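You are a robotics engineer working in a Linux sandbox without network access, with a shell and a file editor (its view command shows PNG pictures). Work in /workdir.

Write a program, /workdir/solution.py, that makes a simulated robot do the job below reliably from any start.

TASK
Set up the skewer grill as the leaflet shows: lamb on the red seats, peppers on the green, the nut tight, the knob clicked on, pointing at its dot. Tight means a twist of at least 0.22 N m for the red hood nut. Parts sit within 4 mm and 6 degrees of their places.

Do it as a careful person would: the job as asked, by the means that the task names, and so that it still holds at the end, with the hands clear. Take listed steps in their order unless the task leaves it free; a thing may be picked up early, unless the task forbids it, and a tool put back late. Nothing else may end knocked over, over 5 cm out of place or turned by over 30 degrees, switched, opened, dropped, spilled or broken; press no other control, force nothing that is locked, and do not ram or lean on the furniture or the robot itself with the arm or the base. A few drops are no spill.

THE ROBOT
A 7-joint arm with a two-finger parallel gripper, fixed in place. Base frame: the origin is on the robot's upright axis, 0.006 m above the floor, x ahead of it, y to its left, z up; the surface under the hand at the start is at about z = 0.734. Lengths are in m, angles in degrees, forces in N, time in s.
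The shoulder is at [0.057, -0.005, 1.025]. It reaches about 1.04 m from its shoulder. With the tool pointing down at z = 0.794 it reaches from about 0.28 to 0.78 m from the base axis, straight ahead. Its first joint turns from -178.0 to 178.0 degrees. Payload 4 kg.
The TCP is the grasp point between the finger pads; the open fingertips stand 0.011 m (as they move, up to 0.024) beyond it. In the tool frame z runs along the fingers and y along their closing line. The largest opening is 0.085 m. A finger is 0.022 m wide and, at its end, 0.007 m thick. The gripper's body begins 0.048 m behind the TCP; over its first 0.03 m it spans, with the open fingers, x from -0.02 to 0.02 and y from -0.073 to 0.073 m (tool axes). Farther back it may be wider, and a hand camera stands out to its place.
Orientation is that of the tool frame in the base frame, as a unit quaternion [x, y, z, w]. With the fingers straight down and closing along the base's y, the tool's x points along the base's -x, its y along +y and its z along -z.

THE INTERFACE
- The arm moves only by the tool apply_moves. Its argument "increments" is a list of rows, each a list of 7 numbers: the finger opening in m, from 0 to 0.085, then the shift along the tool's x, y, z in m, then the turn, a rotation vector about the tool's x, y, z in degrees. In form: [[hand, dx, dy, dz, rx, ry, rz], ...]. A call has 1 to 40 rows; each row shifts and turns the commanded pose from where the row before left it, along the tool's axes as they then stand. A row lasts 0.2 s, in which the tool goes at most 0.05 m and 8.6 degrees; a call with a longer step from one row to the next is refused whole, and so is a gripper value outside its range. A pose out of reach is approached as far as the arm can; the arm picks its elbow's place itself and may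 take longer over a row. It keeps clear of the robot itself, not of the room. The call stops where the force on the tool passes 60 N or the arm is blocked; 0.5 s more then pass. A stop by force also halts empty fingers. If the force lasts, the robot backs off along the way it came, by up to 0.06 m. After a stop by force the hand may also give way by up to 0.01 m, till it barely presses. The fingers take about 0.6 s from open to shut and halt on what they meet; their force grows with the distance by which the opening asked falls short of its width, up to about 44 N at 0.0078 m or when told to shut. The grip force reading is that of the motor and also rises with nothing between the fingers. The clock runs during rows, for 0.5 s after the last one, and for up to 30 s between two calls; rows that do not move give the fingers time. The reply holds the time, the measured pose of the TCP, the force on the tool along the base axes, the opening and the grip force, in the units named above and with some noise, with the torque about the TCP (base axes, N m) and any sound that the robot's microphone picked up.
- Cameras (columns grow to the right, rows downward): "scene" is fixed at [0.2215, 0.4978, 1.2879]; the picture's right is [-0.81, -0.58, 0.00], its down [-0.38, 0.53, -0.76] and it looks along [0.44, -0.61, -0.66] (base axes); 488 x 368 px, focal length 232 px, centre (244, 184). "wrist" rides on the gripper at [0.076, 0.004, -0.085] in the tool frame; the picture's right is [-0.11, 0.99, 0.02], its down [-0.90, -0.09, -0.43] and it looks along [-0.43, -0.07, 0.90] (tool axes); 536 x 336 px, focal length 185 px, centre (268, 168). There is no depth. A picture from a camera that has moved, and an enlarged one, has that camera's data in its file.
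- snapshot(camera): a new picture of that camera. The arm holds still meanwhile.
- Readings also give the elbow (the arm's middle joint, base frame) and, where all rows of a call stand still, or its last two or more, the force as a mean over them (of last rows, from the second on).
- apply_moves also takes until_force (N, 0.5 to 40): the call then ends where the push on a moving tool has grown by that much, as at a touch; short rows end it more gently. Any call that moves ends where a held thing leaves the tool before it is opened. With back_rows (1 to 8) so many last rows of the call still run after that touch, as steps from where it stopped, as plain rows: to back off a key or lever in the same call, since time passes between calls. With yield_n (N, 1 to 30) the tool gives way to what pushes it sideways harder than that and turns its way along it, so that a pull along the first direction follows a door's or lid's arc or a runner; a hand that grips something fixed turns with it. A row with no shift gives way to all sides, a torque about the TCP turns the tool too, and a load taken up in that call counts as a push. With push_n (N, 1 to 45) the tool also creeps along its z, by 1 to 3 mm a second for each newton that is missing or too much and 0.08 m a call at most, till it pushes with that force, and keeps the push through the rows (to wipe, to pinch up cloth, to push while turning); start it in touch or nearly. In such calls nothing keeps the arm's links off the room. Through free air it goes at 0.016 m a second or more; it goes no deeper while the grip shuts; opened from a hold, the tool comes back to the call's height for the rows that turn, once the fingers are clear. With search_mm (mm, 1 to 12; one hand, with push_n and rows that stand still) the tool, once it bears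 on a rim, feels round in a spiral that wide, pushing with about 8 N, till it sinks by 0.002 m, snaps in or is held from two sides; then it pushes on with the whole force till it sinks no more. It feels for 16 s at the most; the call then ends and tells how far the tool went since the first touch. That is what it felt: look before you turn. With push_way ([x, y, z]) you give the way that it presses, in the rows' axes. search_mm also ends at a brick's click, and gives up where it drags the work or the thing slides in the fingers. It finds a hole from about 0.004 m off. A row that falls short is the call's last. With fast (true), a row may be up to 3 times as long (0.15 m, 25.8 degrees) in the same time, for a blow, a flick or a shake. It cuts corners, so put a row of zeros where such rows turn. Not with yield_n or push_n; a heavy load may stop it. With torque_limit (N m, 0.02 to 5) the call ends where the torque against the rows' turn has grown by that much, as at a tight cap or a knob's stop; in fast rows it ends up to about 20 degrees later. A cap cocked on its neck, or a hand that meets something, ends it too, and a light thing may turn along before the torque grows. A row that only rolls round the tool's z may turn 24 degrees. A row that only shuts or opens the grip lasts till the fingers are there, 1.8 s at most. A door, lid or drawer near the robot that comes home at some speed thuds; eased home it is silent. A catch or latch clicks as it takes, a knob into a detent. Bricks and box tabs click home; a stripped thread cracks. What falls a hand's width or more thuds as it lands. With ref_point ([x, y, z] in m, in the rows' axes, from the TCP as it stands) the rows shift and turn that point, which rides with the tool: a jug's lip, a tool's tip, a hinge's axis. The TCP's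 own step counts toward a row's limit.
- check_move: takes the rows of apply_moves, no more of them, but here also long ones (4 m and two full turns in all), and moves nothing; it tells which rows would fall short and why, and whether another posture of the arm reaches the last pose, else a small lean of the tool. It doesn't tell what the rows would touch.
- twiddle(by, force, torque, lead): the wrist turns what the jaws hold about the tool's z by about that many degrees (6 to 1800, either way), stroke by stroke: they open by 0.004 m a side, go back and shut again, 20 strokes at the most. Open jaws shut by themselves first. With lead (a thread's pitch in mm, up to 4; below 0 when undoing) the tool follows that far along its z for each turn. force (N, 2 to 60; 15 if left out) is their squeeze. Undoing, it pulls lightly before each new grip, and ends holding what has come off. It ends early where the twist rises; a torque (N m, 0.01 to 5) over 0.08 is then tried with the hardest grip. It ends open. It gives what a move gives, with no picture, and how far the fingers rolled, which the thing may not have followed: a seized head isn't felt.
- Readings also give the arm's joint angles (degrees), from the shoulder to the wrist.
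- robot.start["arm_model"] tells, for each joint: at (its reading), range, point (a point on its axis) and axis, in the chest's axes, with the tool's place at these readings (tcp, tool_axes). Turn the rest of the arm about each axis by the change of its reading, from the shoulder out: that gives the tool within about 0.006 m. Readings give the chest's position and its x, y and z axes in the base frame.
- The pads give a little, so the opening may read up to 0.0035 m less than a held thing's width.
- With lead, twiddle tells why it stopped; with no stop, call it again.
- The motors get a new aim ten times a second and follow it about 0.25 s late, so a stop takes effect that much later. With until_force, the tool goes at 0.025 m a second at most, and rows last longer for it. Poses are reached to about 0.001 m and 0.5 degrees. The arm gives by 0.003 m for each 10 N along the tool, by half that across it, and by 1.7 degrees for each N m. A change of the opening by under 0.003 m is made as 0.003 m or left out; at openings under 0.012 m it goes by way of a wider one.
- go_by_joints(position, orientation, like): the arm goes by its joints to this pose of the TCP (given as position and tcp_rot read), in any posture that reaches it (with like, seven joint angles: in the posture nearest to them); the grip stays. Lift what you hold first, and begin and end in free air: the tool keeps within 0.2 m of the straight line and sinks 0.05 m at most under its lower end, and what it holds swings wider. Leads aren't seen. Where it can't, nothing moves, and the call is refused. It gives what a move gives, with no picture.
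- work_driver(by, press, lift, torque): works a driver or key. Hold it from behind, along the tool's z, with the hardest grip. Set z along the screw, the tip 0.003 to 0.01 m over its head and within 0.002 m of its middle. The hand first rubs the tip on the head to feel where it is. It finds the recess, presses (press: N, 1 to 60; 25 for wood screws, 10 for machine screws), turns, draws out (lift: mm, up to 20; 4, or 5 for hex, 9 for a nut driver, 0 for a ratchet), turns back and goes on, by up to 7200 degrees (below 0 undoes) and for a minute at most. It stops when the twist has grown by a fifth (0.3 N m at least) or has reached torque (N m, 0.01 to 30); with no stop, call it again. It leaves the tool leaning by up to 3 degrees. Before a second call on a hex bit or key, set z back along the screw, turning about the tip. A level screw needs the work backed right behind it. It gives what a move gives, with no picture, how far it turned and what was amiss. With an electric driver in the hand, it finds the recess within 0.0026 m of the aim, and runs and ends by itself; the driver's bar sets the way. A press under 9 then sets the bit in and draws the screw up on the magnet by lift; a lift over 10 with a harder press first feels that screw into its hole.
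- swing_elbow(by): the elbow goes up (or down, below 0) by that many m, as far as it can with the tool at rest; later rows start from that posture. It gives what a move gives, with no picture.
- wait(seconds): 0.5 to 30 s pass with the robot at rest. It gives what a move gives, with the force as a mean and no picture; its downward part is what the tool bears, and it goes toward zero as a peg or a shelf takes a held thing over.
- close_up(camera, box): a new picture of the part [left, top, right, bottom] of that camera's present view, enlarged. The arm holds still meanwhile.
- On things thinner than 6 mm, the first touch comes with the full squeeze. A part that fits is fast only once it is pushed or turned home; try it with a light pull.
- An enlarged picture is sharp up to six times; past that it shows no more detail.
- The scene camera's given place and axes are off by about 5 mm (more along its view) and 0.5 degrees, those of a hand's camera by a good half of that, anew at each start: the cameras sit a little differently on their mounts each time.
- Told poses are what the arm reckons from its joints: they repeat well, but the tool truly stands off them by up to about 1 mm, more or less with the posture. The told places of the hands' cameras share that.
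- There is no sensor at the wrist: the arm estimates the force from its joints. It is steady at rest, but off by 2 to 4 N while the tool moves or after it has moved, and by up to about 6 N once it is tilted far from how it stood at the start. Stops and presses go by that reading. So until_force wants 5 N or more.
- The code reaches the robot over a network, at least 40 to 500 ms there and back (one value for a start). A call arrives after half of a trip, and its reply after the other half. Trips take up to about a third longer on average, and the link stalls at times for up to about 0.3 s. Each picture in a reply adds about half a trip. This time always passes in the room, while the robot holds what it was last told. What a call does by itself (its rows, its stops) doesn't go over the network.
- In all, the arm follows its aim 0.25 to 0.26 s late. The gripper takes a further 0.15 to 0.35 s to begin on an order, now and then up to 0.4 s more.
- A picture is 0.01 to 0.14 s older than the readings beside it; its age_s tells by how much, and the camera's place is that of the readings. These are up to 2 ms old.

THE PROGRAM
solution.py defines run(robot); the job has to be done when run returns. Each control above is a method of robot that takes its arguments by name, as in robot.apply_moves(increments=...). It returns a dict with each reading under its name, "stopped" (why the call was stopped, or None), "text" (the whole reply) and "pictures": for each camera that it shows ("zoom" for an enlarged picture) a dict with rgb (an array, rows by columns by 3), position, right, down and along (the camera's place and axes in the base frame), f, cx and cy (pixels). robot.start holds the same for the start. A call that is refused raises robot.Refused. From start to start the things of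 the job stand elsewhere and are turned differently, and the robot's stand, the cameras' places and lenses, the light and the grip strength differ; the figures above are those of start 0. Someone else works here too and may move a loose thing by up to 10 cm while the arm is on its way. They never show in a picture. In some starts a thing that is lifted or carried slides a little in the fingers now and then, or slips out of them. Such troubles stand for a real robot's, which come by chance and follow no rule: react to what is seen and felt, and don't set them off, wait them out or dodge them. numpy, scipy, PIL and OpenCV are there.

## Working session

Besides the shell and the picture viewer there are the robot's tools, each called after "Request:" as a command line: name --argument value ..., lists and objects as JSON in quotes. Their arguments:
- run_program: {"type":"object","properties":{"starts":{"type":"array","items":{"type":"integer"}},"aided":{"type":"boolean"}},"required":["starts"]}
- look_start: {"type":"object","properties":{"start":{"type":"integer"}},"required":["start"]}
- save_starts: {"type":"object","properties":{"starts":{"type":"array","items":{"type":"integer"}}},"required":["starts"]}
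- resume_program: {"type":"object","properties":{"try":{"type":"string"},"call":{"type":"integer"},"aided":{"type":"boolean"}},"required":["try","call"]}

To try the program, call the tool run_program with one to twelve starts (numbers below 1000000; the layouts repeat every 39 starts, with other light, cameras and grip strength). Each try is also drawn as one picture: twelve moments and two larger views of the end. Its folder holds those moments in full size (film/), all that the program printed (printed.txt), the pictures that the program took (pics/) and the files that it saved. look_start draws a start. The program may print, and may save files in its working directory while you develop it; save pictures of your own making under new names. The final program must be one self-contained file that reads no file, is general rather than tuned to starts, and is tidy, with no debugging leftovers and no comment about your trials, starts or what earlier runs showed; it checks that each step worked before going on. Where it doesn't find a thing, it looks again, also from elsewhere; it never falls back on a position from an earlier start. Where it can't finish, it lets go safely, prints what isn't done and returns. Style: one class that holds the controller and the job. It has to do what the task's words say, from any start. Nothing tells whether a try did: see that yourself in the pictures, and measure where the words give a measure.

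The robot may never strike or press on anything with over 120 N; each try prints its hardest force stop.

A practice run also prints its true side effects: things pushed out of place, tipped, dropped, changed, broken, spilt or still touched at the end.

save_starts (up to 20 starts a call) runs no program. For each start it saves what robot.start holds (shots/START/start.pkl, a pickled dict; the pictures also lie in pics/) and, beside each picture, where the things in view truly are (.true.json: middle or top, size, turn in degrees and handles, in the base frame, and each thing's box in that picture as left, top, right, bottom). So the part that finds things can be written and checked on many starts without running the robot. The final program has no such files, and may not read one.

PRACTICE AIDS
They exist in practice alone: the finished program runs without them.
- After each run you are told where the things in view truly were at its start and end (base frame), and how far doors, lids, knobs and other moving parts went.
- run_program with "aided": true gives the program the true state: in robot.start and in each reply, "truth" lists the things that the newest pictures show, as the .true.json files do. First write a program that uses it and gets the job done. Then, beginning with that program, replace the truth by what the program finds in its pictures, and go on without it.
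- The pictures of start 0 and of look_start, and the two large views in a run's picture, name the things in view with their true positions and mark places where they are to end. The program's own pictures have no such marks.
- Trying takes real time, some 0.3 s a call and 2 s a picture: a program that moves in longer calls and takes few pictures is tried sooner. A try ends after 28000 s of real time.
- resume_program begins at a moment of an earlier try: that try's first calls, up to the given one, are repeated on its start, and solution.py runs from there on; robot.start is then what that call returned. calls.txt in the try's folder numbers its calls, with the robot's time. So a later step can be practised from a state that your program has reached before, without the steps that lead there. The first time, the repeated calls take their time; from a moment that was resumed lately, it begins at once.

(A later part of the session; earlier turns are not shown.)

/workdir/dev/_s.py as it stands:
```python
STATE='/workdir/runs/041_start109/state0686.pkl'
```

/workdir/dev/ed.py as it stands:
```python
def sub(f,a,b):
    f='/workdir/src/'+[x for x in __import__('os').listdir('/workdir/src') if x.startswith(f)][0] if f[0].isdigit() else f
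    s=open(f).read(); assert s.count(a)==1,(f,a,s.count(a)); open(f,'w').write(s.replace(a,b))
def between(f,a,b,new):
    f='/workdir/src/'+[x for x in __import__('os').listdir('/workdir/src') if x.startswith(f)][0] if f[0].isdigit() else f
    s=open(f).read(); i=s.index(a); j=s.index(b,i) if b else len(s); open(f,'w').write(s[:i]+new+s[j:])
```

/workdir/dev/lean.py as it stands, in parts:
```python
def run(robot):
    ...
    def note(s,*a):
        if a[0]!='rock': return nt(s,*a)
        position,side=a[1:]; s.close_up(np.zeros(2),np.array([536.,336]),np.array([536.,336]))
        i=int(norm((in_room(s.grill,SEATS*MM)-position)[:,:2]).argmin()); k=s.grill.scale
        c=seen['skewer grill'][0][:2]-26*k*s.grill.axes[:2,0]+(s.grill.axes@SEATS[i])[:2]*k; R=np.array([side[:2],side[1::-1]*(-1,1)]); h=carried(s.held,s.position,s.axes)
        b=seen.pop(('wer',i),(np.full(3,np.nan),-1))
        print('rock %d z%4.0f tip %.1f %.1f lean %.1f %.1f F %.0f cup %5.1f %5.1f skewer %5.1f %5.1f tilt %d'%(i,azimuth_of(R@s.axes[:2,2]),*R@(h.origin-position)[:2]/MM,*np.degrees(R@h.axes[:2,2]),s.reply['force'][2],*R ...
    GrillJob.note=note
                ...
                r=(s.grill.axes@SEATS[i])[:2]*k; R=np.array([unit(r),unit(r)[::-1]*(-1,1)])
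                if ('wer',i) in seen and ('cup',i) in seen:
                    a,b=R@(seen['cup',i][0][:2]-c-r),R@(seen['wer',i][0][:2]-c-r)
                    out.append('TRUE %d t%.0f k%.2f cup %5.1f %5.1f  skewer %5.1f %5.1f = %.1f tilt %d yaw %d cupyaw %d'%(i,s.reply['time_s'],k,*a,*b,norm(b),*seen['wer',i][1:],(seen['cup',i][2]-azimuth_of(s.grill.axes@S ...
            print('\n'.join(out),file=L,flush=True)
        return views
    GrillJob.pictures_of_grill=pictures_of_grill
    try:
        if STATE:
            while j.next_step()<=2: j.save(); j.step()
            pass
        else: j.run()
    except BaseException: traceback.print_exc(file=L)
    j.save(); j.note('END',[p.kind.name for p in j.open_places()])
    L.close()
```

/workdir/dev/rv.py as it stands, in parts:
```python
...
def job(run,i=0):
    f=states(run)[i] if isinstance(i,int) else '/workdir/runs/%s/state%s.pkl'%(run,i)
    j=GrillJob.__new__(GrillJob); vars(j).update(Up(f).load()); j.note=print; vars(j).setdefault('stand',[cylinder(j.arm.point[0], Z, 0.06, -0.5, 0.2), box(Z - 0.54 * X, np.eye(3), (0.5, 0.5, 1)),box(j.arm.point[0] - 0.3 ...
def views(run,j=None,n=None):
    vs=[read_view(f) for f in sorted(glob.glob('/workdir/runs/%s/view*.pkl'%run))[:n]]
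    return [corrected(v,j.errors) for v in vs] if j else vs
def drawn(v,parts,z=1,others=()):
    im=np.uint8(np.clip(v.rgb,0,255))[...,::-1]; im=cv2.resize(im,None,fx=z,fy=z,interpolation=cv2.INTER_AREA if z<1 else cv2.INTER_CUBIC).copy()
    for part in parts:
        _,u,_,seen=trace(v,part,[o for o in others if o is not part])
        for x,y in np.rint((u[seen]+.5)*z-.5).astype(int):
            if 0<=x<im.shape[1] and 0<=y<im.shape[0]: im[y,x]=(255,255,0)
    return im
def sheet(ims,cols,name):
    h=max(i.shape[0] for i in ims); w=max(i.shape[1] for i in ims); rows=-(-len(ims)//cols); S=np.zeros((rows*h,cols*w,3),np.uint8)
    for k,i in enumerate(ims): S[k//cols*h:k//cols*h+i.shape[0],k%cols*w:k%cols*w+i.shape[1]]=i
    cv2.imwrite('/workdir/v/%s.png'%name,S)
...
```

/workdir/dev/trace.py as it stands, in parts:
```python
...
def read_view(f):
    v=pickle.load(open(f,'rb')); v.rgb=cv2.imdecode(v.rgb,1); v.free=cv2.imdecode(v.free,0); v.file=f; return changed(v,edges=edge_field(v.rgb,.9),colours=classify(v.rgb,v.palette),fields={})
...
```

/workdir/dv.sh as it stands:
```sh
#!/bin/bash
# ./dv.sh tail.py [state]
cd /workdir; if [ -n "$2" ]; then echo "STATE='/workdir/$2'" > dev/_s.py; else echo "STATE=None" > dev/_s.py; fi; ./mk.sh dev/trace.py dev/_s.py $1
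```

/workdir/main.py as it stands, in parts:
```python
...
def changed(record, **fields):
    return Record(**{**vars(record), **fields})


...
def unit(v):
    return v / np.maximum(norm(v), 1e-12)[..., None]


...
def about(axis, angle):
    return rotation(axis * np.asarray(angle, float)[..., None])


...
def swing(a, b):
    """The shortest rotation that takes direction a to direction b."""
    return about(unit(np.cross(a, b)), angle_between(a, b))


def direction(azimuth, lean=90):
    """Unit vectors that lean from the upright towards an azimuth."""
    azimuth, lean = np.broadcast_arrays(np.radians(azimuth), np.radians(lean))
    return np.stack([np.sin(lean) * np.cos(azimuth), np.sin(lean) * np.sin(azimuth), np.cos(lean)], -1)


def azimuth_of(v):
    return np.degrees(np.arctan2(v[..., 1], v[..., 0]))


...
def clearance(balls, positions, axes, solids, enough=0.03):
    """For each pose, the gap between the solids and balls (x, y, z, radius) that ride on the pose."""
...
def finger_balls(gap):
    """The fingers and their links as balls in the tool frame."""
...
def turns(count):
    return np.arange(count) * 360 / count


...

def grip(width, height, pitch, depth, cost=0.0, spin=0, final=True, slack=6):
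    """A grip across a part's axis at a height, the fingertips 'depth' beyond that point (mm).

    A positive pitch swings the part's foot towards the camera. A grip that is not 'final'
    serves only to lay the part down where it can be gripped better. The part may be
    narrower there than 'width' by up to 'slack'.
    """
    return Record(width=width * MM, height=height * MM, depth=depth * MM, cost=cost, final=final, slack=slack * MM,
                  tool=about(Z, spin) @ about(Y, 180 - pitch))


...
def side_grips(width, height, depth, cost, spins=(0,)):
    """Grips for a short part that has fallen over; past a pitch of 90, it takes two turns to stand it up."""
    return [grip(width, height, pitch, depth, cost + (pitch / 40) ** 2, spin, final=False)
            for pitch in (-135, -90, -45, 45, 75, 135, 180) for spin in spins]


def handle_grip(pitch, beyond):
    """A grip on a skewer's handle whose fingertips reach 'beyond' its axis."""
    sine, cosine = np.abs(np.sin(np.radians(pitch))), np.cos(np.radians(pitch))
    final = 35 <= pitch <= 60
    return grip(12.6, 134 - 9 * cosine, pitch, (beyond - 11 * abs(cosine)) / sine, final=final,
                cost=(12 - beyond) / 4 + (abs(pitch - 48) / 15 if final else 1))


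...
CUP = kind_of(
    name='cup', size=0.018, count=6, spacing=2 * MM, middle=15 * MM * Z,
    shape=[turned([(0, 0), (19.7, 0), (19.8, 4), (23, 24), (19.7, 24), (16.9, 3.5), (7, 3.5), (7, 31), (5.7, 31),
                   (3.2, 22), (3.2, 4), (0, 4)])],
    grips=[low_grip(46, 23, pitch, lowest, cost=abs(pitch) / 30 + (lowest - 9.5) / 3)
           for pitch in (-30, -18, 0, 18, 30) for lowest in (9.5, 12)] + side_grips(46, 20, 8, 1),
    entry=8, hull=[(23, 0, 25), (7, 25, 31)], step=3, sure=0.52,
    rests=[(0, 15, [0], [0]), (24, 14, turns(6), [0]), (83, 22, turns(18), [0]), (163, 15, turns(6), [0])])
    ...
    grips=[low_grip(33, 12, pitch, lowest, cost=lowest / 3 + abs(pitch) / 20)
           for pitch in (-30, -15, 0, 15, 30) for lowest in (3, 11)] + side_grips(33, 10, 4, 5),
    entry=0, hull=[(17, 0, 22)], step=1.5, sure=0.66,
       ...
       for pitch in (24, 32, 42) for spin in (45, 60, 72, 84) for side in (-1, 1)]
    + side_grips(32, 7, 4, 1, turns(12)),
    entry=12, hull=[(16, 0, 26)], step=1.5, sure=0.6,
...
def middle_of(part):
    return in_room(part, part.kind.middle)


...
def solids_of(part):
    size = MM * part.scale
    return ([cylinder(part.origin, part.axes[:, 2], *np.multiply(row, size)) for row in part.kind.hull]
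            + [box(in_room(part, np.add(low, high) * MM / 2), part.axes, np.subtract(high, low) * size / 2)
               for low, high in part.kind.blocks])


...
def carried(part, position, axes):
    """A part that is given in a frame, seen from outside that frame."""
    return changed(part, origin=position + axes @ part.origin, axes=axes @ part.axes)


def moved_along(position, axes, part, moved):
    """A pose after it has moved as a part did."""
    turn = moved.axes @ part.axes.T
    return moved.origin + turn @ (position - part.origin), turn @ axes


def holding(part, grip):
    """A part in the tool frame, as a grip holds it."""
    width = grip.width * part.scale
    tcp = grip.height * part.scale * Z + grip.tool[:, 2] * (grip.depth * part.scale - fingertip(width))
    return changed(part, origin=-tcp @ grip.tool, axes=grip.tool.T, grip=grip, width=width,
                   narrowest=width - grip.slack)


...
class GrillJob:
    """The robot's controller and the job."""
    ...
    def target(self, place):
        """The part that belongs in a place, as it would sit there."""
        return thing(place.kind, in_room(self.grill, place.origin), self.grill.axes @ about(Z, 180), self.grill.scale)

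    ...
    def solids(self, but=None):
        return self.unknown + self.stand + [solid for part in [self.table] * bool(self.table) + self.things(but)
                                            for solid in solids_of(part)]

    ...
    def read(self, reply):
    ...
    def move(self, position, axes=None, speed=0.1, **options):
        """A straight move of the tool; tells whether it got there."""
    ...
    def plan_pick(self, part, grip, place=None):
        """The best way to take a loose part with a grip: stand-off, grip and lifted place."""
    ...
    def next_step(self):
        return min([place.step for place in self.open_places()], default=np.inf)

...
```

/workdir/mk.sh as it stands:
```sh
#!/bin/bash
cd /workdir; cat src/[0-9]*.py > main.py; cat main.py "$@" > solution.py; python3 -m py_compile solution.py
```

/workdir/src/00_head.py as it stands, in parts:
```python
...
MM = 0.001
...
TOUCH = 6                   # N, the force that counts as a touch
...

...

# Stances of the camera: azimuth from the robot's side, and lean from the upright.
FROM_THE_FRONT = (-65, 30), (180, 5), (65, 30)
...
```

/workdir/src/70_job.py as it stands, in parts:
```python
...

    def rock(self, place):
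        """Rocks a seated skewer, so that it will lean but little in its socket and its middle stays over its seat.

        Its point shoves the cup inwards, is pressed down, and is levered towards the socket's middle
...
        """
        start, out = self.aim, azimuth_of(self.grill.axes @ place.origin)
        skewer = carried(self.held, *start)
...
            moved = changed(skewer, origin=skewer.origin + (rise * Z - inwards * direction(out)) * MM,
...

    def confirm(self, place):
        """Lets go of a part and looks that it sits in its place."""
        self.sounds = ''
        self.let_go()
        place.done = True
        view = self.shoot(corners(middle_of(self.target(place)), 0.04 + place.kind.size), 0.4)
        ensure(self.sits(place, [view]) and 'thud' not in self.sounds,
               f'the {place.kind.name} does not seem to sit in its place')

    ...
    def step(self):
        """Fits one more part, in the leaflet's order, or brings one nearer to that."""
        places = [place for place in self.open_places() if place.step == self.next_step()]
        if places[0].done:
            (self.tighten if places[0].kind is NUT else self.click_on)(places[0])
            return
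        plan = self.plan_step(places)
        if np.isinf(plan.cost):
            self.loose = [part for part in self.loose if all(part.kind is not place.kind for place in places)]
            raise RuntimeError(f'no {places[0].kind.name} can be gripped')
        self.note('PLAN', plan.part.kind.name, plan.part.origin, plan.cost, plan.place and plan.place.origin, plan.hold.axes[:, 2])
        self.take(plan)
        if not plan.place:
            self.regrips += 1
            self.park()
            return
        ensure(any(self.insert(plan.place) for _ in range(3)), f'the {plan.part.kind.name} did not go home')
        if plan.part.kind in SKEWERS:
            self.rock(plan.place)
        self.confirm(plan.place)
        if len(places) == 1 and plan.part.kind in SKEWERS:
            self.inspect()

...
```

```bash
cd /workdir; grep -h "TRUE\|rock\|Trace\|Error" runs/045_start109/log.txt | cut -c1-140 | sed 's/  */ /g'
```

```text
rock 3 hand 0.0 gap 11.6 cup 0.4 0.4 skewer 0.4 -0.6 tilt 0
rock 3 hand 2.7 gap 11.6 cup 1.4 0.4 skewer 3.4 -0.7 tilt 1
rock 3 hand 2.7 gap 15.5 cup 1.4 0.4 skewer 3.4 -0.7 tilt 1
rock 3 hand 6.8 gap 15.5 cup 1.4 0.4 skewer 3.4 0.3 tilt 2
rock 3 hand -3.7 gap 15.5 cup 1.4 0.4 skewer -0.6 0.4 tilt 1
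rock 4 hand 0.0 gap 11.2 cup -0.7 0.0 skewer -2.5 -1.4 tilt 1
rock 4 hand 4.0 gap 11.2 cup 1.4 -0.5 skewer 1.9 -2.5 tilt 1
rock 4 hand 3.9 gap 15.2 cup 0.5 -0.7 skewer 0.9 -2.7 tilt 1
rock 4 hand 7.5 gap 15.2 cup 0.5 -0.7 skewer 2.9 -2.2 tilt 3
rock 4 hand -3.3 gap 15.2 cup 0.5 -0.7 skewer -1.8 -4.3 tilt 4
rock 5 hand -0.0 gap 11.2 cup 1.3 -0.6 skewer 0.3 -0.4 tilt 1
rock 5 hand 2.4 gap 11.2 cup 2.3 -0.9 skewer 2.3 -0.9 tilt 0
rock 5 hand 3.0 gap 15.5 cup 1.3 -0.6 skewer 1.1 -1.6 tilt 1
rock 5 hand 7.0 gap 15.5 cup 1.3 -0.6 skewer 3.5 -4.2 tilt 4
rock 5 hand -3.2 gap 15.5 cup 1.3 -0.6 skewer -0.6 -4.3 tilt 4
rock 1 hand -0.0 gap 11.2 cup 0.1 1.6 skewer 0.1 1.6 tilt 0
rock 1 hand 3.4 gap 11.2 cup 1.4 1.2 skewer 2.8 0.7 tilt 1
rock 1 hand 3.4 gap 15.5 cup 0.5 0.7 skewer 2.8 0.8 tilt 2
rock 1 hand 7.4 gap 15.5 cup 0.5 0.7 skewer 4.1 0.3 tilt 3
rock 1 hand -3.7 gap 15.5 cup 0.5 0.7 skewer -0.8 -1.1 tilt 2
rock 2 hand 0.0 gap 11.2 cup 1.0 0.6 skewer -0.2 -0.1 tilt 1
rock 2 hand 3.0 gap 11.2 cup 2.0 0.4 skewer 1.8 -0.6 tilt 1
rock 2 hand 3.9 gap 15.5 cup 0.8 -0.3 skewer 2.8 -0.8 tilt 2
rock 2 hand 7.6 gap 15.2 cup 0.8 -0.3 skewer 3.7 -1.0 tilt 4
rock 2 hand -3.9 gap 15.2 cup 0.8 -0.3 skewer -2.1 0.3 tilt 2
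rock 0 hand 0.0 gap 11.2 cup 0.3 -1.1 skewer 0.4 -5.3 tilt 4
rock 0 hand 3.6 gap 11.2 cup 1.7 -1.0 skewer 3.3 -5.2 tilt 5
rock 0 hand 4.0 gap 15.2 cup 1.0 -0.3 skewer 3.2 -2.4 tilt 4
rock 0 hand 7.4 gap 15.2 cup 1.0 -0.4 skewer 3.2 -2.4 tilt 4
rock 0 hand -2.7 gap 15.2 cup 1.0 -0.3 skewer -0.3 -4.6 tilt 4
TRUE 0 t1452 k0.94 cup 1.0 0.2 skewer 2.0 -4.2 = 4.6 tilt 4 yaw -178 cupyaw 2
TRUE 1 t1452 k0.94 cup -0.1 -0.9 skewer 0.3 1.3 = 1.4 tilt 2 yaw 166 cupyaw 89
TRUE 2 t1452 k0.94 cup 0.7 0.5 skewer -1.3 -1.7 = 2.1 tilt 2 yaw 62 cupyaw 141
TRUE 3 t1452 k0.94 cup 1.3 -0.7 skewer -0.7 -0.3 = 0.7 tilt 1 yaw -97 cupyaw 150
TRUE 4 t1452 k0.94 cup 0.9 -0.0 skewer 2.9 3.7 = 4.7 tilt 4 yaw -4 cupyaw 150
TRUE 5 t1452 k0.94 cup 1.2 0.8 skewer 3.4 -2.7 = 4.4 tilt 4 yaw -59 cupyaw 119
```

```bash
cd /workdir && python - <<'E'
exec(open('dev/ed.py').read())
s=open('src/70_job.py').read()
a=s.index('    def rock'); b=s.index('    def confirm')
s=s[:a]+'''    def rock(self, place):
        """Rocks a seated skewer, so that it will lean but little in its socket and its middle stays over its seat.

        Its point shoves the cup inwards, is pressed down, and is levered towards the socket's middle
        by leaning inwards; then the skewer is leant outwards against the socket's lip.
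        """
        start, out = self.aim, azimuth_of(self.grill.axes @ place.origin)
        skewer = carried(self.held, *start)
        self.note('rock', self.target(place).origin, direction(out))
        for inwards, rise, azimuth, lean in ROCKING:
            moved = changed(skewer, origin=skewer.origin + (rise * Z - inwards * direction(out)) * MM,
                            axes=swing(Z, direction(out + azimuth, lean)) @ skewer.axes)
            self.move(*moved_along(*start, skewer, moved), speed=0.012)
            self.note('rock', self.target(place).origin, direction(out))

'''+s[b:]
s=s.replace('self.rock()','self.rock(plan.place)')
open('src/70_job.py','w').write(s)
sub('00','''# Stances of''','''# Stages of rocking a skewer: its point's shift inwards and upwards (mm), its lean's azimuth (0: outwards) and size.
ROCKING = (2.8, 1.5, 0, 0), (2.2, -3.5, 0, 0), (2, -3.5, 135, 1.9), (2, -3.5, 225, 1.9), (1.2, -3.5, 0, 2)

# Stances of''')
s=open('dev/lean.py').read()
s=s.replace("R=np.array([side[:2],unit(s.axes[:2,2])])","R=np.array([side[:2],side[1::-1]*(-1,1)]); h=carried(s.held,s.position,s.axes)")
s=s.replace("'rock %d hand %5.1f gap %.1f cup","'rock %d z%4.0f tip %.1f %.1f lean %.1f %.1f F %.0f cup").replace("(s.position-position)@side/MM,s.gap/MM,","azimuth_of(R@s.axes[:2,2]),*R@(h.origin-position)[:2]/MM,*np.degrees(R@h.axes[:2,2]),s.reply['force'][2],")
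open('dev/lean.py','w').write(s)
E
./dv.sh dev/lean.py runs/041_start109/state0686.pkl && python -c "import solution" && diff -r src dev/src_040 | head -50
```

```text
diff -r src/00_head.py dev/src_040/00_head.py
35,37d34
< # Stages of rocking a skewer: its point's shift inwards and upwards (mm), its lean's azimuth (0: outwards) and size.
< ROCKING = (2.8, 1.5, 0, 0), (2.2, -3.5, 0, 0), (2, -3.5, 135, 1.9), (2, -3.5, 225, 1.9), (1.2, -3.5, 0, 2)
< 
diff -r src/70_job.py dev/src_040/70_job.py
188,202d187
<     def rock(self, place):
<         """Rocks a seated skewer, so that it will lean but little in its socket and its middle stays over its seat.
< 
<         Its point shoves the cup inwards, is pressed down, and is levered towards the socket's middle
<         by leaning inwards; then the skewer is leant outwards against the socket's lip.
<         """
<         start, out = self.aim, azimuth_of(self.grill.axes @ place.origin)
<         skewer = carried(self.held, *start)
<         self.note('rock', self.target(place).origin, direction(out))
<         for inwards, rise, azimuth, lean in ROCKING:
<             moved = changed(skewer, origin=skewer.origin + (rise * Z - inwards * direction(out)) * MM,
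<                             axes=swing(Z, direction(out + azimuth, lean)) @ skewer.axes)
<             self.move(*moved_along(*start, skewer, moved), speed=0.012)
<             self.note('rock', self.target(place).origin, direction(out))
< 
311,312d295
<         if plan.part.kind in SKEWERS:
<             self.rock(plan.place)
```

Request:
resume_program --try "041_start109" --call 686 --aided true

```text
start 109: the program ran to its end; ended at 1470 s after 314 calls; force stops 0; side effects: none; picture: runs/046_start109/film.png
truly, at the start (base frame, m): skewer grill middle [0.416, 0.113, 0.838], turned -107.0 degrees; drip cup middle [0.363, 0.437, 0.756], turned -165.0 degrees; drip cup middle [0.42, 0.33, 0.756], turned -70.0 degrees; drip cup middle [0.359, 0.257, 0.756], turned 158.0 degrees; drip cup middle [0.445, 0.45, 0.756], turned 114.0 degrees; drip cup middle [0.481, 0.368, 0.756], turned 157.0 degrees; drip cup middle [0.446, 0.253, 0.756], turned 168.0 degrees; lamb skewer middle [0.594, -0.089, 0.747], turned -178.0 degrees; pepper skewer middle [0.59, -0.234, 0.748], turned 10.0 degrees; lamb skewer middle [0.527, -0.136, 0.811], turned -104.0 degrees; pepper skewer middle [0.513, -0.261, 0.811], turned -62.0 degrees; lamb skewer middle [0.523, -0.178, 0.811], turned -95.0 degrees; pepper skewer middle [0.581, -0.324, 0.747], turned -176.0 degrees; heater guard middle [0.648, 0.444, 0.793], turned -128.0 degrees; grill hood middle [0.372, -0.24, 0.755], turned 128.0 degrees; red hood nut middle [0.564, 0.341, 0.752], turned -23.0 degrees
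truly, at the end (base frame, m): skewer grill middle [0.416, 0.113, 0.838], turned -107.0 degrees; drip cup middle [0.456, 0.162, 0.784], turned -136.0 degrees; drip cup middle [0.382, 0.093, 0.784], turned -159.0 degrees; drip cup middle [0.399, 0.149, 0.784], turned -107.0 degrees; drip cup middle [0.479, 0.063, 0.784], turned 90.0 degrees; drip cup middle [0.422, 0.05, 0.784], turned -17.0 degrees; drip cup middle [0.496, 0.12, 0.784], turned 164.0 degrees; lamb skewer middle [0.421, 0.048, 0.843], turned 168.0 degrees; pepper skewer middle [0.481, 0.06, 0.843], turned 63.0 degrees; lamb skewer middle [0.5, 0.121, 0.843], turned -102.0 degrees; pepper skewer middle [0.456, 0.166, 0.843], turned -7.0 degrees; lamb skewer middle [0.397, 0.152, 0.843], turned -57.0 degrees; pepper skewer middle [0.379, 0.094, 0.843], turned 180.0 degrees; heater guard middle [0.439, 0.107, 0.83], turned 177.0 degrees; grill hood middle [0.372, -0.24, 0.755], turned 128.0 degrees; red hood nut middle [0.566, 0.337, 0.752], turned -23.0 degrees
```

```bash
cd /workdir; grep -h "TRUE\|rock\|Trace\|Error" $(ls -d runs/04* | tail -1)/log.txt | cut -c1-140 | sed 's/  */ /g'
```

```text
rock 3 z-105 tip -0.7 -0.5 lean 0.2 -0.1 F 1 cup -0.4 0.7 skewer -0.4 0.7 tilt 1
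rock 3 z-105 tip -2.8 -0.2 lean -0.0 -0.2 F -2 cup -1.6 -0.0 skewer -2.4 1.2 tilt 0
rock 3 z-105 tip -2.2 -0.8 lean -0.0 0.0 F 6 cup -1.4 0.9 skewer -1.4 0.9 tilt 0
rock 3 z-103 tip -1.7 -1.2 lean -1.5 1.7 F 6 cup -1.4 0.9 skewer -3.1 2.4 tilt 2
rock 3 z-104 tip -1.4 -0.9 lean -1.4 -1.1 F 6 cup -1.6 -0.0 skewer -2.8 -0.8 tilt 2
rock 3 z-107 tip -1.6 -0.7 lean 2.2 0.3 F 5 cup -1.6 -0.0 skewer 1.7 1.2 tilt 2
rock 4 z-150 tip -0.9 -0.2 lean 0.1 -0.1 F -0 cup -0.4 0.6 skewer 0.3 1.9 tilt 1
rock 4 z-150 tip -2.8 0.0 lean -0.1 0.0 F -1 cup -1.3 0.4 skewer -1.6 1.3 tilt 0
rock 4 z-150 tip -2.7 -0.2 lean 0.0 0.0 F 6 cup -1.3 0.4 skewer -0.7 1.6 tilt 0
rock 4 z-148 tip -3.4 -0.8 lean -1.0 1.6 F 8 cup -1.3 0.4 skewer -2.2 3.2 tilt 2
rock 4 z-150 tip -3.6 -0.5 lean -1.2 -1.0 F 6 cup -1.3 0.4 skewer -2.3 0.1 tilt 2
rock 4 z-151 tip -3.4 -0.9 lean 2.3 0.2 F 5 cup -1.3 0.4 skewer 1.5 1.2 tilt 2
rock 5 z 150 tip -0.3 0.7 lean 0.0 -0.0 F 2 cup 0.5 0.1 skewer 1.9 0.1 tilt 0
rock 5 z 150 tip -3.5 0.1 lean 0.0 0.1 F -1 cup -0.9 0.0 skewer -1.6 -0.7 tilt 0
rock 5 z 150 tip -3.6 1.3 lean 0.3 -0.0 F 7 cup -0.9 0.0 skewer -0.9 0.0 tilt 0
rock 5 z 150 tip -3.5 0.9 lean -1.0 1.3 F 7 cup -0.9 0.0 skewer -2.4 1.4 tilt 2
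rock 5 z 149 tip -3.8 1.5 lean -1.0 -1.2 F 6 cup -0.9 0.0 skewer -2.3 -1.4 tilt 2
rock 5 z 151 tip -3.5 1.4 lean 2.5 0.0 F 6 cup -0.9 0.0 skewer 1.9 0.1 tilt 2
rock 1 z-135 tip -0.2 -0.1 lean 0.1 -0.1 F 2 cup -0.4 0.1 skewer -0.4 0.1 tilt 0
rock 1 z-135 tip -3.1 -0.1 lean -0.0 -0.1 F 0 cup -2.3 -0.5 skewer -3.6 0.2 tilt 1
rock 1 z-135 tip -3.4 0.1 lean 0.3 -0.1 F 10 cup -1.4 -0.2 skewer -2.6 0.5 tilt 1
rock 1 z-133 tip -3.2 -0.7 lean -0.9 1.4 F 10 cup -1.4 -0.2 skewer -3.9 1.1 tilt 3
rock 1 z-135 tip -3.2 -0.4 lean -1.0 -1.1 F 9 cup -1.4 -0.2 skewer -3.9 -2.0 tilt 3
rock 1 z-136 tip -3.2 -0.5 lean 2.6 0.3 F 9 cup -1.4 -0.2 skewer 0.6 0.4 tilt 1
rock 2 z 150 tip -0.1 0.5 lean 0.1 0.1 F 3 cup -0.7 0.5 skewer 0.0 -0.2 tilt 1
rock 2 z 150 tip -2.4 0.6 lean -0.0 0.0 F 2 cup -1.4 -0.2 skewer -2.1 -1.0 tilt 0
rock 2 z 150 tip -3.1 1.4 lean 0.2 -0.1 F 9 cup -1.4 -0.2 skewer -1.4 -0.2 tilt 0
rock 2 z 150 tip -2.6 1.7 lean -1.0 1.0 F 9 cup -1.4 -0.2 skewer -2.9 1.1 tilt 2
rock 2 z 149 tip -2.9 2.1 lean -1.0 -1.8 F 8 cup -1.4 -0.2 skewer -2.8 -1.7 tilt 2
rock 2 z 151 tip -2.7 1.9 lean 2.5 -0.2 F 8 cup -1.4 -0.2 skewer 1.4 -0.1 tilt 2
rock 0 z 120 tip -0.1 0.8 lean 0.1 0.1 F 2 cup -0.2 -0.6 skewer 0.6 -1.8 tilt 2
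rock 0 z 120 tip -2.4 0.7 lean -0.1 0.0 F 0 cup -1.2 -0.3 skewer -1.6 -2.3 tilt 1
rock 0 z 120 tip -2.9 1.5 lean 0.3 -0.2 F 12 cup -1.2 -0.3 skewer -1.4 -1.3 tilt 1
rock 0 z 119 tip -2.4 1.8 lean -0.8 0.7 F 8 cup -1.2 -0.3 skewer -2.1 -0.1 tilt 1
rock 0 z 119 tip -3.2 2.7 lean -0.8 -1.9 F 9 cup -1.2 -0.3 skewer -2.8 -3.0 tilt 3
rock 0 z 121 tip -2.8 2.3 lean 2.6 -0.5 F 8 cup -1.2 -0.3 skewer 1.5 -2.0 tilt 3
TRUE 0 t1469 k0.94 cup -1.2 -0.3 skewer 1.5 -2.0 = 2.5 tilt 4 yaw 180 cupyaw 7
TRUE 1 t1469 k0.94 cup -1.4 -0.2 skewer 0.8 -0.6 = 1.0 tilt 2 yaw 168 cupyaw 89
TRUE 2 t1469 k0.94 cup -1.4 -0.2 skewer 2.2 -0.8 = 2.3 tilt 3 yaw 63 cupyaw 136
TRUE 3 t1469 k0.94 cup -1.4 0.9 skewer 2.7 1.0 = 2.9 tilt 3 yaw -102 cupyaw 150
TRUE 4 t1469 k0.94 cup -1.3 0.4 skewer 2.5 1.5 = 2.9 tilt 4 yaw -7 cupyaw 150
TRUE 5 t1469 k0.94 cup -0.9 0.0 skewer 2.7 -0.6 = 2.7 tilt 3 yaw -57 cupyaw 119
```

```bash
cd /workdir && python - <<'E'
exec(open('dev/ed.py').read())
sub('00','(2, -3.5, 135, 1.9), (2, -3.5, 225, 1.9), (1.2, -3.5, 0, 2)','(1.8, -3.5, 135, 2.2), (1.8, -3.5, 225, 2.2), (1, -3.5, 0, 2.2)')
sub('70','skewer, moved), speed=0.012)','skewer, moved), speed=0.012, until_force=3 * TOUCH)')
E
./lg -a 130 186 041_start109 | grep -v sits | cut -c1-170; ./lg -a 280 632 041_start109 | grep -v "sits\|inspect" | cut -c1-190; grep -n "found\|PLAN cup" runs/041_start109/log.txt | sed 's/  */ /g' | cut -c1-150; grep -A12 "^# 29[2-5] " runs/041_start109/texts.txt | grep "^#\|position: \|finger\|^ *stopped" | grep -v chest | cut -c1-130
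```

```text
== 041_start109 2015/1938 refused 0
#132 hold 0.8 [0.173 -0.173 0.558] [0.088 0.061 -0.029]
call 133 go_by_joints {'stopped': 'the held thing left the tool; the commanded pose is now the measured one'} F [-0.6, 0.8, 1.0]
#133 MISHAP the cup slipped out of the fingers
#159 inspect 0.72 [0.067 -0.118 0.] 0.05
#183 found cup [0.437 0.22 0.761] 0.57 83
#183 PLAN cup [0.363 0.437 0.742] -8.22 [-0. -0.064 0.04] [-0.309 0. -0.951]
== 041_start109 2015/1938 refused 0
#283 PLAN cup [0.423 0.221 0.759] 13.15 None [-0.966 0. -0.259]
#289 pregrasp 0.58 0.59 [0.097 -0.049 0.24]
call 292 apply_moves {'stopped': 'touch'} F [-0.3, -0.7, 0.2]
call 294 apply_moves {'stopped': 'touch'} F [-1.3, -0.9, 1.6]
#297 MISHAP the cup was not gripped
#347 PLAN cup [0.423 0.221 0.76] 20.84 None [1. 0. -0.]
#352 pregrasp 0.58 0.64 [0.245 -0.043 -0.483]
call 355 apply_moves {'stopped': 'touch'} F [1.1, -1.2, 0.8]
call 357 apply_moves {'stopped': 'touch'} F [1.0, -1.4, 2.3]
#360 MISHAP the cup was not gripped
#408 PLAN cup [0.423 0.221 0.759] 29.65 None [-0.966 0. -0.259]
#412 pregrasp 0.56 0.58 [0.108 -0.076 0.234]
call 415 apply_moves {'stopped': 'touch'} F [-0.3, -0.6, 0.8]
call 417 apply_moves {'stopped': 'touch'} F [0.2, -1.0, 1.2]
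#420 MISHAP the cup was not gripped
...
call 538 apply_moves {'stopped': 'touch'} F [0.6, 0.4, 3.0]
#541 MISHAP the cup was not gripped
#589 PLAN cup [0.426 0.219 0.759] 46.72 None [-0.966 0. -0.259]
#593 pregrasp 0.57 0.6 [-0.007 -0.088 0.314]
call 596 apply_moves {'stopped': 'touch'} F [1.1, -0.9, 0.6]
#601 hold 0.61 [0.5 -0.4 1.1] [0. -1. -0.2]
#631 found cup [0.484 0.389 0.755] 0.73 0
#631 PLAN cup [0.484 0.389 0.741] -5.74 [0.055 0.032 0.04] [-0.5 0. -0.866]
4:190/140 #89 PLAN cup [0.446 0.253 0.741] -8.44 [-0.055 -0.032 0.04 ] [-0.309 0. -0.951]
13:235/213 #117 PLAN cup [0.42 0.33 0.741] -8.31 [-0. -0.064 0.04 ] [-0.309 0. -0.951]
27:348/300 #183 found cup [0.437 0.22 0.761] 0.57 83
29:348/300 #183 PLAN cup [0.363 0.437 0.742] -8.22 [-0. -0.064 0.04 ] [-0.309 0. -0.951]
38:396/368 #209 PLAN cup [0.444 0.451 0.742] -8.29 [-0.055 0.032 0.04 ] [-0.309 0. -0.951]
47:428/404 #232 PLAN cup [0.359 0.258 0.741] -6.95 [ 0.055 -0.032 0.04 ] [-0.309 0. -0.951]
56:465/446 #257 PLAN cup [0.481 0.368 0.741] -6.92 [0. 0.064 0.04 ] [-0.309 0. -0.951]
65:508/489 #283 PLAN cup [0.423 0.221 0.759] 13.15 None [-0.966 0. -0.259]
79:585/575 #347 PLAN cup [0.423 0.221 0.76 ] 20.84 None [ 1. 0. -0.]
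93:655/656 #408 PLAN cup [0.423 0.221 0.759] 29.65 None [-0.966 0. -0.259]
107:726/738 #469 PLAN cup [0.423 0.22 0.76 ] 37.69 None [ 1. 0. -0.]
121:802/825 #529 PLAN cup [0.423 0.22 0.76 ] 41.75 None [0.707 0. 0.707]
135:870/908 #589 PLAN cup [0.426 0.219 0.759] 46.72 None [-0.966 0. -0.259]
139:939/977 #631 found cup [0.484 0.389 0.755] 0.73 0
141:939/977 #631 PLAN cup [0.484 0.389 0.741] -5.74 [0.055 0.032 0.04 ] [-0.5 0. -0.866]
280: REFUSED 1132 go_by_joints it found no way there; nothing moved [ 36. 42. -14. 96. -33. 25. -45.]
# 292 apply_moves {'increments': (7, [0.055, -0.0, -0.0, 0.0017, 0.0, 0.0, 0.0]), 'until_force': 6} 
position: [0.4475, 0.2349, 0.7781]
finger_gap: 0.0545
finger_force: 0.1
# 293 apply_moves {'increments': (1, [0.055, -0.0, 0.0, -0.001, 0.4917, 0.1598, -0.1479])} 
position: [0.4472, 0.2363, 0.7788]
finger_gap: 0.0545
finger_force: 0.1
# 294 apply_moves {'increments': (6, [0.055, 0.0, 0.0001, 0.0017, 0.0, 0.0, 0.0]), 'until_force': 6} 
position: [0.4471, 0.235, 0.7775]
finger_gap: 0.0548
finger_force: 0.0
# 295 apply_moves {'increments': (1, [0.055, 0.0, -0.0, -0.001, -0.1025, -0.2074, 0.321])} 
position: [0.4468, 0.2352, 0.7779]
finger_gap: 0.0548
finger_force: 0.1
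```

```bash
cd /workdir && cat dev/rv.py; cat > /tmp/c.py <<'E'
exec(open('dev/rv.py').read())
E
grep -A6 "^# \(292\|355\|415\|476\|536\|596\) " runs/041_start109/texts.txt | grep "^#\|^position: \|tcp_rot\|^force\|^torque" | cut -c1-60 | paste - - - - - | cut -c1-220
```

```text
# helpers to look at the views/states of a run
import sys; sys.path.insert(0,'/workdir')
exec(open('/workdir/main.py').read()); exec(open('/workdir/dev/trace.py').read())
import glob
def states(run): return sorted(glob.glob('/workdir/runs/%s/state*.pkl'%run))
def job(run,i=0):
    f=states(run)[i] if isinstance(i,int) else '/workdir/runs/%s/state%s.pkl'%(run,i)
    j=GrillJob.__new__(GrillJob); vars(j).update(Up(f).load()); j.note=print; vars(j).setdefault('stand',[cylinder(j.arm.point[0], Z, 0.06, -0.5, 0.2), box(Z - 0.54 * X, np.eye(3), (0.5, 0.5, 1)),box(j.arm.point[0] - 0.35 * Z, np.eye(3), (0.12, 0.2, 0.2))]); j.twists=itertools.cycle((0,35,-35)); return j
def views(run,j=None,n=None):
    vs=[read_view(f) for f in sorted(glob.glob('/workdir/runs/%s/view*.pkl'%run))[:n]]
    return [corrected(v,j.errors) for v in vs] if j else vs
def drawn(v,parts,z=1,others=()):
    im=np.uint8(np.clip(v.rgb,0,255))[...,::-1]; im=cv2.resize(im,None,fx=z,fy=z,interpolation=cv2.INTER_AREA if z<1 else cv2.INTER_CUBIC).copy()
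    for part in parts:
        _,u,_,seen=trace(v,part,[o for o in others if o is not part])
        for x,y in np.rint((u[seen]+.5)*z-.5).astype(int):
            if 0<=x<im.shape[1] and 0<=y<im.shape[0]: im[y,x]=(255,255,0)
    return im
def sheet(ims,cols,name):
    h=max(i.shape[0] for i in ims); w=max(i.shape[1] for i in ims); rows=-(-len(ims)//cols); S=np.zeros((rows*h,cols*w,3),np.uint8)
    for k,i in enumerate(ims): S[k//cols*h:k//cols*h+i.shape[0],k%cols*w:k%cols*w+i.shape[1]]=i
    cv2.imwrite('/workdir/v/%s.png'%name,S)
def save(j,f): Pk(open(f,'wb')).dump({k:v for k,v in vars(j).items() if k not in('robot','twists','note')})
def redetect(run):
    j=job(run,int(states(run)[0].endswith('0000.pkl'))); j.places=[]; vs=views(run,j,7); j.loose=[]; t=time.time(); j.detect(vs[1:],in_room(j.table,(-0.23,0,0)),0.6)
    print(run,'%.0fs'%(time.time()-t),' '.join('%s:%.2f/%.0f'%(p.kind.name[:3],p.score,angle_between(p.axes[:,2],Z)) for p in j.loose)); return j,vs
def fits(run,ns,name='a',cols=3,h=420):
    ims=[]
    for n in ns:
        fs=sorted(glob.glob('/workdir/runs/%s/fit%04d_*.pkl'%(run,n))); vs,p0,others,a,k,p=Up(fs[-1]).load(); v=vs[-1]
        im=drawn(v,[p],min(h/v.rgb.shape[0],536/v.rgb.shape[1]),others); cv2.putText(im,str(n),(4,16),0,.5,(0,255,255)); ims.append(im)
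    sheet(ims,cols,name)
def relative(part,position,axes): return carried(part,-position@axes,axes.T)
# 292 apply_moves {'increments': (7, [0.055, -0.0, -0.0, 0.0	position: [0.4475, 0.2349, 0.7781]	tcp_rot: [0.107, 0.92, -0.37, -0.077]	force: [-0.3, -0.7, 0.2]	torque: [-0.12, -0.05, -0.16]
# 355 apply_moves {'increments': (6, [0.055, -0.0, 0.0, 0.00	position: [0.4416, 0.2374, 0.7788]	tcp_rot: [0.921, -0.054, 0.042, 0.384]	force: [1.1, -1.2, 0.8]	torque: [0.16, 0.12, -0.08]
# 415 apply_moves {'increments': (7, [0.055, -0.0, 0.0, 0.00	position: [0.4466, 0.2338, 0.7773]	tcp_rot: [0.099, 0.919, -0.375, -0.072]	force: [-0.3, -0.6, 0.8]	torque: [0.05, -0.09, -0.1]
# 476 apply_moves {'increments': (6, [0.055, 0.0, -0.0, 0.00	position: [0.4415, 0.2374, 0.7791]	tcp_rot: [0.922, -0.052, 0.048, 0.38]	force: [0.7, -0.9, 1.3]	torque: [-0.09, -0.08, -0.22]
# 536 apply_moves {'increments': (7, [0.055, -0.0, -0.0, 0.0	position: [0.415, 0.2406, 0.7783]	tcp_rot: [0.831, 0.103, 0.403, 0.37]	force: [1.9, 0.1, 2.9]	torque: [-0.14, -0.31, 0.09]
# 596 apply_moves {'increments': (7, [0.055, 0.0, -0.0, 0.00	position: [0.449, 0.2326, 0.7773]	tcp_rot: [0.083, 0.923, -0.372, -0.059]	force: [1.1, -0.9, 0.6]	torque: [-0.26, 0.1, -0.14]
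```

```bash
cd /workdir && cat > /tmp/c.py <<'E'
exec(open('dev/rv.py').read())
run='041_start109'
j=job(run,'0283'); cup=[p for p in j.loose if p.kind is CUP][0]
print(middle_of(cup),cup.axes[:,2],j.grill.origin,j.flats[:2])
ims=[drawn(v,[cup],300/v.rgb.shape[0]) for v in cup.views[:3]]+[drawn(read_view('runs/%s/view0289.pkl'%run),[cup],.5)]
sheet(ims,4,'a')
for g in CUP.grips:
    p=j.plan_pick(cup,g)
    if np.isfinite(p.cost): print(g.final,round(g.cost,1),round(p.cost,1),p.axes[:,2],p.axes[:,1],p.stops[1], clearance(finger_balls(p.hold.width+.012),p.stops[1:2],p.axes[None],solids_of(j.grill))/MM, clearance(j.body,p.stops[1:2],p.axes[None],j.solids(cup))/MM)
# straight down
h=holding(cup,CUP.grips[-3]); ax=cup.axes@about(Z,azimuth_of(cup.axes[2]))@about(Z,turns(24))@h.axes.T; ps=cup.origin-ax@h.origin
for a,p in zip(ax,ps):
    if a[2,2]<-.5: print(a[:,2],clearance(finger_balls(h.width+.012),p[None],a[None],solids_of(j.grill))/MM,clearance(j.body,p[None],a[None],j.solids(cup))/MM)
E
python /tmp/c.py
```

```text
[0.437 0.22  0.761] [ 0.99  -0.073  0.12 ] [0.439 0.107 0.731] [array([ 0.372, -0.24 ,  0.741]), array([0.446, 0.253, 0.741])]
False 12.4 24.5 [ 0.723 -0.555 -0.411] [-0.137 -0.699  0.702] [0.431 0.228 0.768] [-0.912] [20.254]
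False 6.1 9.1 [ 0.033 -0.711 -0.702] [-0.137 -0.699  0.702] [0.441 0.23  0.772] [3.19] [30.]
False 4.5 9.0 [-0.225 -0.668 -0.709] [ 0.137  0.699 -0.702] [0.445 0.229 0.772] [2.513] [30.]
[-0.26  -0.82  -0.511] [10.004] [23.227]
[-0.225 -0.668 -0.709] [2.513] [30.]
[-0.191 -0.47  -0.862] [-4.62] [30.]
[-0.163 -0.239 -0.957] [-6.481] [30.]
[-0.14  0.01 -0.99] [-13.334] [30.]
[-0.126  0.26  -0.957] [-15.767] [5.942]
[-0.12   0.493 -0.862] [-20.283] [-28.241]
[-0.124  0.694 -0.709] [-22.616] [-40.526]
[-0.137  0.849 -0.511] [-24.989] [-34.682]
```

View /workdir/v/a.png

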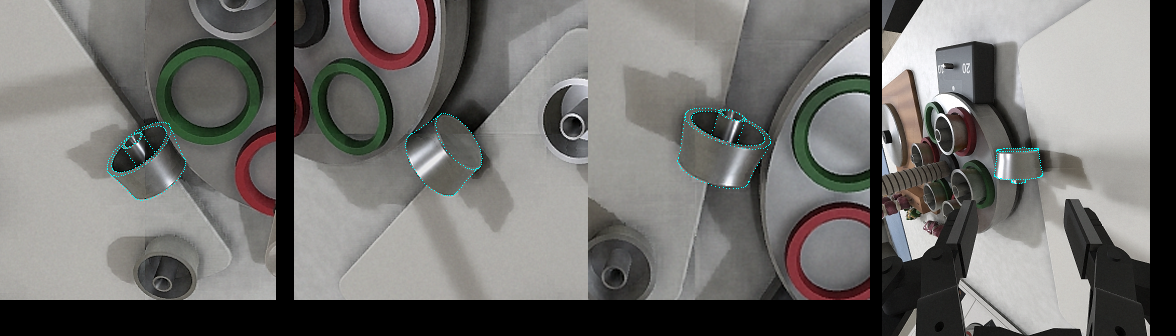

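```bash
cd /workdir && python - <<'E'
exec(open('dev/ed.py').read())
sub('35','''def grip(width, height, pitch, depth, cost=0.0, spin=0, final=True, slack=6):
    """A grip across a part's axis at a height, the fingertips 'depth' beyond that point (mm).
''','''def grip(width, height, pitch, depth, cost=0.0, spin=0, roll=0, final=True, slack=6):
    """A grip across a part's axis (rolled: along it) at a height, the fingertips 'depth' beyond that point (mm).
''')
sub('35','tool=about(Z, spin) @ about(Y, 180 - pitch))','tool=about(Z, spin) @ about(Y, 180 - pitch) @ about(Z, roll))')
sub('35','''def handle_grip(''','''def end_grips(length, depth, cost, spins=(0,)):
    """Grips by top and foot, for a short part that has rolled up against something."""
    return [grip(length, length / 2, 90, depth, cost, spin, roll, final=False) for roll in (-90, 90) for spin in spins]


def handle_grip(''')
sub('35','''for lowest in (9.5, 12)] + side_grips(46, 20, 8, 1),''','''for lowest in (9.5, 12)]
    + side_grips(46, 20, 8, 1) + end_grips(31, 8, 7),''')
sub('35','''+ side_grips(33, 10, 4, 5),''','''+ side_grips(33, 10, 4, 5) + end_grips(22, 7, 11),''')
sub('35','''+ side_grips(32, 7, 4, 1, turns(12)),''','''+ side_grips(32, 7, 4, 1, turns(12)) + end_grips(26, 5, 11, turns(12)),''')
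E
./dv.sh dev/lean.py runs/041_start109/state0283.pkl && python /tmp/c.py | head -7; grep -n -A32 "^def sight_hold" src/45_search.py
```

```text
[0.437 0.22  0.761] [ 0.99  -0.073  0.12 ] [0.439 0.107 0.731] [array([ 0.372, -0.24 ,  0.741]), array([0.446, 0.253, 0.741])]
False 12.4 24.5 [ 0.723 -0.555 -0.411] [-0.137 -0.699  0.702] [0.431 0.228 0.768] [-0.912] [20.254]
False 6.1 9.1 [ 0.033 -0.711 -0.702] [-0.137 -0.699  0.702] [0.441 0.23  0.772] [3.19] [30.]
False 4.5 9.0 [-0.225 -0.668 -0.709] [ 0.137  0.699 -0.702] [0.445 0.229 0.772] [2.513] [30.]
False 7 8.4 [ 0.097 -0.267 -0.959] [-0.99   0.073 -0.12 ] [0.436 0.224 0.776] [10.24] [22.672]
False 7 7.6 [ 0.067 -0.506 -0.86 ] [ 0.99  -0.073  0.12 ] [0.436 0.228 0.775] [10.228] [30.]
401:def sight_hold(view, held):
402-    """How a part sits in the fingers, where it may have slid or turned; all is in the tool frame."""
403-    def merit(other):
404-        return other.score - 0.04 * (other is not kept) - norm(rotation_vector(other.axes @ kept.axes.T)) / 120
405-
406-    part = pivoted(held, held.grip.height)
407-    play, plane = leeway(part.kind, 0.6) * (1, 0.6, 1, 0.3, 0.6, 0.3), (X, Z)
408-    pitches, spins = np.arange(-30, 31, 5), [0]
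409-    if held.kind in SKEWERS:  # only the handle is fitted here, which tells little along the line of sight
410-        part = pivoted(held, held.grip.height, shape=held.kind.shape[-1:])
411-        play, pitches = np.array([1, 0.5, 1, 0, 0, 0]), [0]
412-        plane = 0.6 * unit(np.cross(Y, in_room(held, 0.15 * Z) - view.eye)), 0.05 * Y
413-    elif not held.kind.round:
414-        play, spins = leeway(part.kind, 0.6), np.arange(-28, 29, 7)
415-    kept = refine([view], part, (), play)
416-    poses = [(about(Y, pitch) @ part.axes @ about(Z, spin), np.zeros(3)) for pitch in pitches for spin in spins]
417-    slid = [refine([view], rough, (), 2 * play)
418-            for rough in by_edges([view], part.kind, part.scale, [middle_of(part)], poses, 1.8, 3, plane)]
419-    part = max([kept] + [other for other in slid if evidence(view, other) > evidence(view, kept)], key=merit)
420-    return changed(held, origin=part.origin, axes=part.axes, score=part.score)
```

```bash
cd /workdir && python - <<'E'
s=open('dev/lean.py').read()
a=s.index('    try:\n        if STATE'); b=s.index('    except BaseException')
s=s[:a]+'''    st=GrillJob.step
    def step(s):
        if STATE and s.next_step()>2: raise KeyboardInterrupt
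        st(s)
    GrillJob.step=step
    try: j.run()
'''+s[b:]
s=s.replace("        position,side=a[1:];","        if 1: return\n        position,side=a[1:];")
open('dev/lean.py','w').write(s)
E
./dv.sh dev/lean.py runs/041_start109/state0283.pkl && python -c "import solution"
```

```text
(no output)
```

Request:
resume_program --try "041_start109" --call 283 --aided true

```text
start 109: the program ran to its end; ended at 1050 s after 378 calls; force stops 1, the hardest at 60 N; side effects: none; picture: runs/047_start109/film.png
truly, at the start (base frame, m): skewer grill middle [0.416, 0.113, 0.838], turned -107.0 degrees; drip cup middle [0.363, 0.437, 0.756], turned -165.0 degrees; drip cup middle [0.42, 0.33, 0.756], turned -70.0 degrees; drip cup middle [0.359, 0.257, 0.756], turned 158.0 degrees; drip cup middle [0.445, 0.45, 0.756], turned 114.0 degrees; drip cup middle [0.481, 0.368, 0.756], turned 157.0 degrees; drip cup middle [0.446, 0.253, 0.756], turned 168.0 degrees; lamb skewer middle [0.594, -0.089, 0.747], turned -178.0 degrees; pepper skewer middle [0.59, -0.234, 0.748], turned 10.0 degrees; lamb skewer middle [0.527, -0.136, 0.811], turned -104.0 degrees; pepper skewer middle [0.513, -0.261, 0.811], turned -62.0 degrees; lamb skewer middle [0.523, -0.178, 0.811], turned -95.0 degrees; pepper skewer middle [0.581, -0.324, 0.747], turned -176.0 degrees; heater guard middle [0.648, 0.444, 0.793], turned -128.0 degrees; grill hood middle [0.372, -0.24, 0.755], turned 128.0 degrees; red hood nut middle [0.564, 0.341, 0.752], turned -23.0 degrees
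truly, at the end (base frame, m): skewer grill middle [0.415, 0.113, 0.838], turned -107.0 degrees; drip cup middle [0.455, 0.162, 0.784], turned -135.0 degrees; drip cup middle [0.38, 0.093, 0.784], turned -115.0 degrees; drip cup middle [0.398, 0.149, 0.784], turned -109.0 degrees; drip cup middle [0.479, 0.063, 0.784], turned 88.0 degrees; drip cup middle [0.421, 0.05, 0.784], turned -16.0 degrees; drip cup middle [0.496, 0.119, 0.784], turned 165.0 degrees; lamb skewer middle [0.42, 0.047, 0.843], turned 167.0 degrees; pepper skewer middle [0.48, 0.06, 0.843], turned 62.0 degrees; lamb skewer middle [0.5, 0.121, 0.843], turned -82.0 degrees; pepper skewer middle [0.455, 0.166, 0.843], turned -7.0 degrees; lamb skewer middle [0.397, 0.153, 0.843], turned -58.0 degrees; pepper skewer middle [0.382, 0.089, 0.843], turned -180.0 degrees; heater guard middle [0.438, 0.107, 0.83], turned 177.0 degrees; grill hood middle [0.372, -0.24, 0.755], turned 128.0 degrees; red hood nut middle [0.564, 0.341, 0.752], turned -23.0 degrees
```

```bash
cd /workdir; ./lg $(ls runs | tail -1) | grep -v "File\|^self\|^raise\|^try\|^if" | cut -c1-150;  ./lg -a 283 330 $(ls runs | tail -1) | cut -c1-150
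```

```text
== 047_start109 761/1049 refused 0
  ok: cup*@283 +c cup@328
#343 hold 0.71 [-0.6 -1.4 -1.2] [3.2 -2.2 -1.7]
call 348 {'row 3: the force on the tool passed its limit at 60 N (the readings are from after the stop)'} F [0.7, -0.4, 2.0]
  ok: gua@352 lam@383 pep@423 lam@466 lam@507 pep@550 pep@593
#637 sits pepper 0.73 [-0.8 0.3 1.3] 5.22
TRUE 0 t1049 k0.94 cup -0.2 -0.6 -1.2 3.8 = 4.0 tilt 4 yaw -180 cupyaw 51
TRUE 1 t1049 k0.94 cup -1.4 -0.2 1.8 -0.3 = 1.8 tilt 3 yaw 167 cupyaw 90
TRUE 2 t1049 k0.94 cup -0.7 0.5 2.2 -0.8 = 2.3 tilt 3 yaw 62 cupyaw 134
TRUE 3 t1049 k0.94 cup -0.7 -0.3 3.7 0.8 = 3.8 tilt 4 yaw -82 cupyaw 151
TRUE 4 t1049 k0.94 cup -1.3 0.4 2.5 1.5 = 2.9 tilt 3 yaw -7 cupyaw 151
TRUE 5 t1049 k0.94 cup -0.9 0.0 2.7 -2.0 = 3.4 tilt 4 yaw -58 cupyaw 117
KeyboardInterrupt
#661 END ['hood', 'nut', 'knob']
== 047_start109 761/1049 refused 0
#283 PLAN cup [0.423 0.221 0.759] 11.81 None [-0. 1. 0.]
#291 pregrasp 0.58 0.62 [-0.074 -0.037 -0.17]
#298 hold 0.77 [-0.819 -0.159 0.831] [-0.26 -0. -0.267]
#328 found cup [0.476 0.378 0.755] 0.73 0
#328 PLAN cup [0.476 0.378 0.741] -5.75 [0.055 0.032 0.04] [-0.5 0. -0.866]
```

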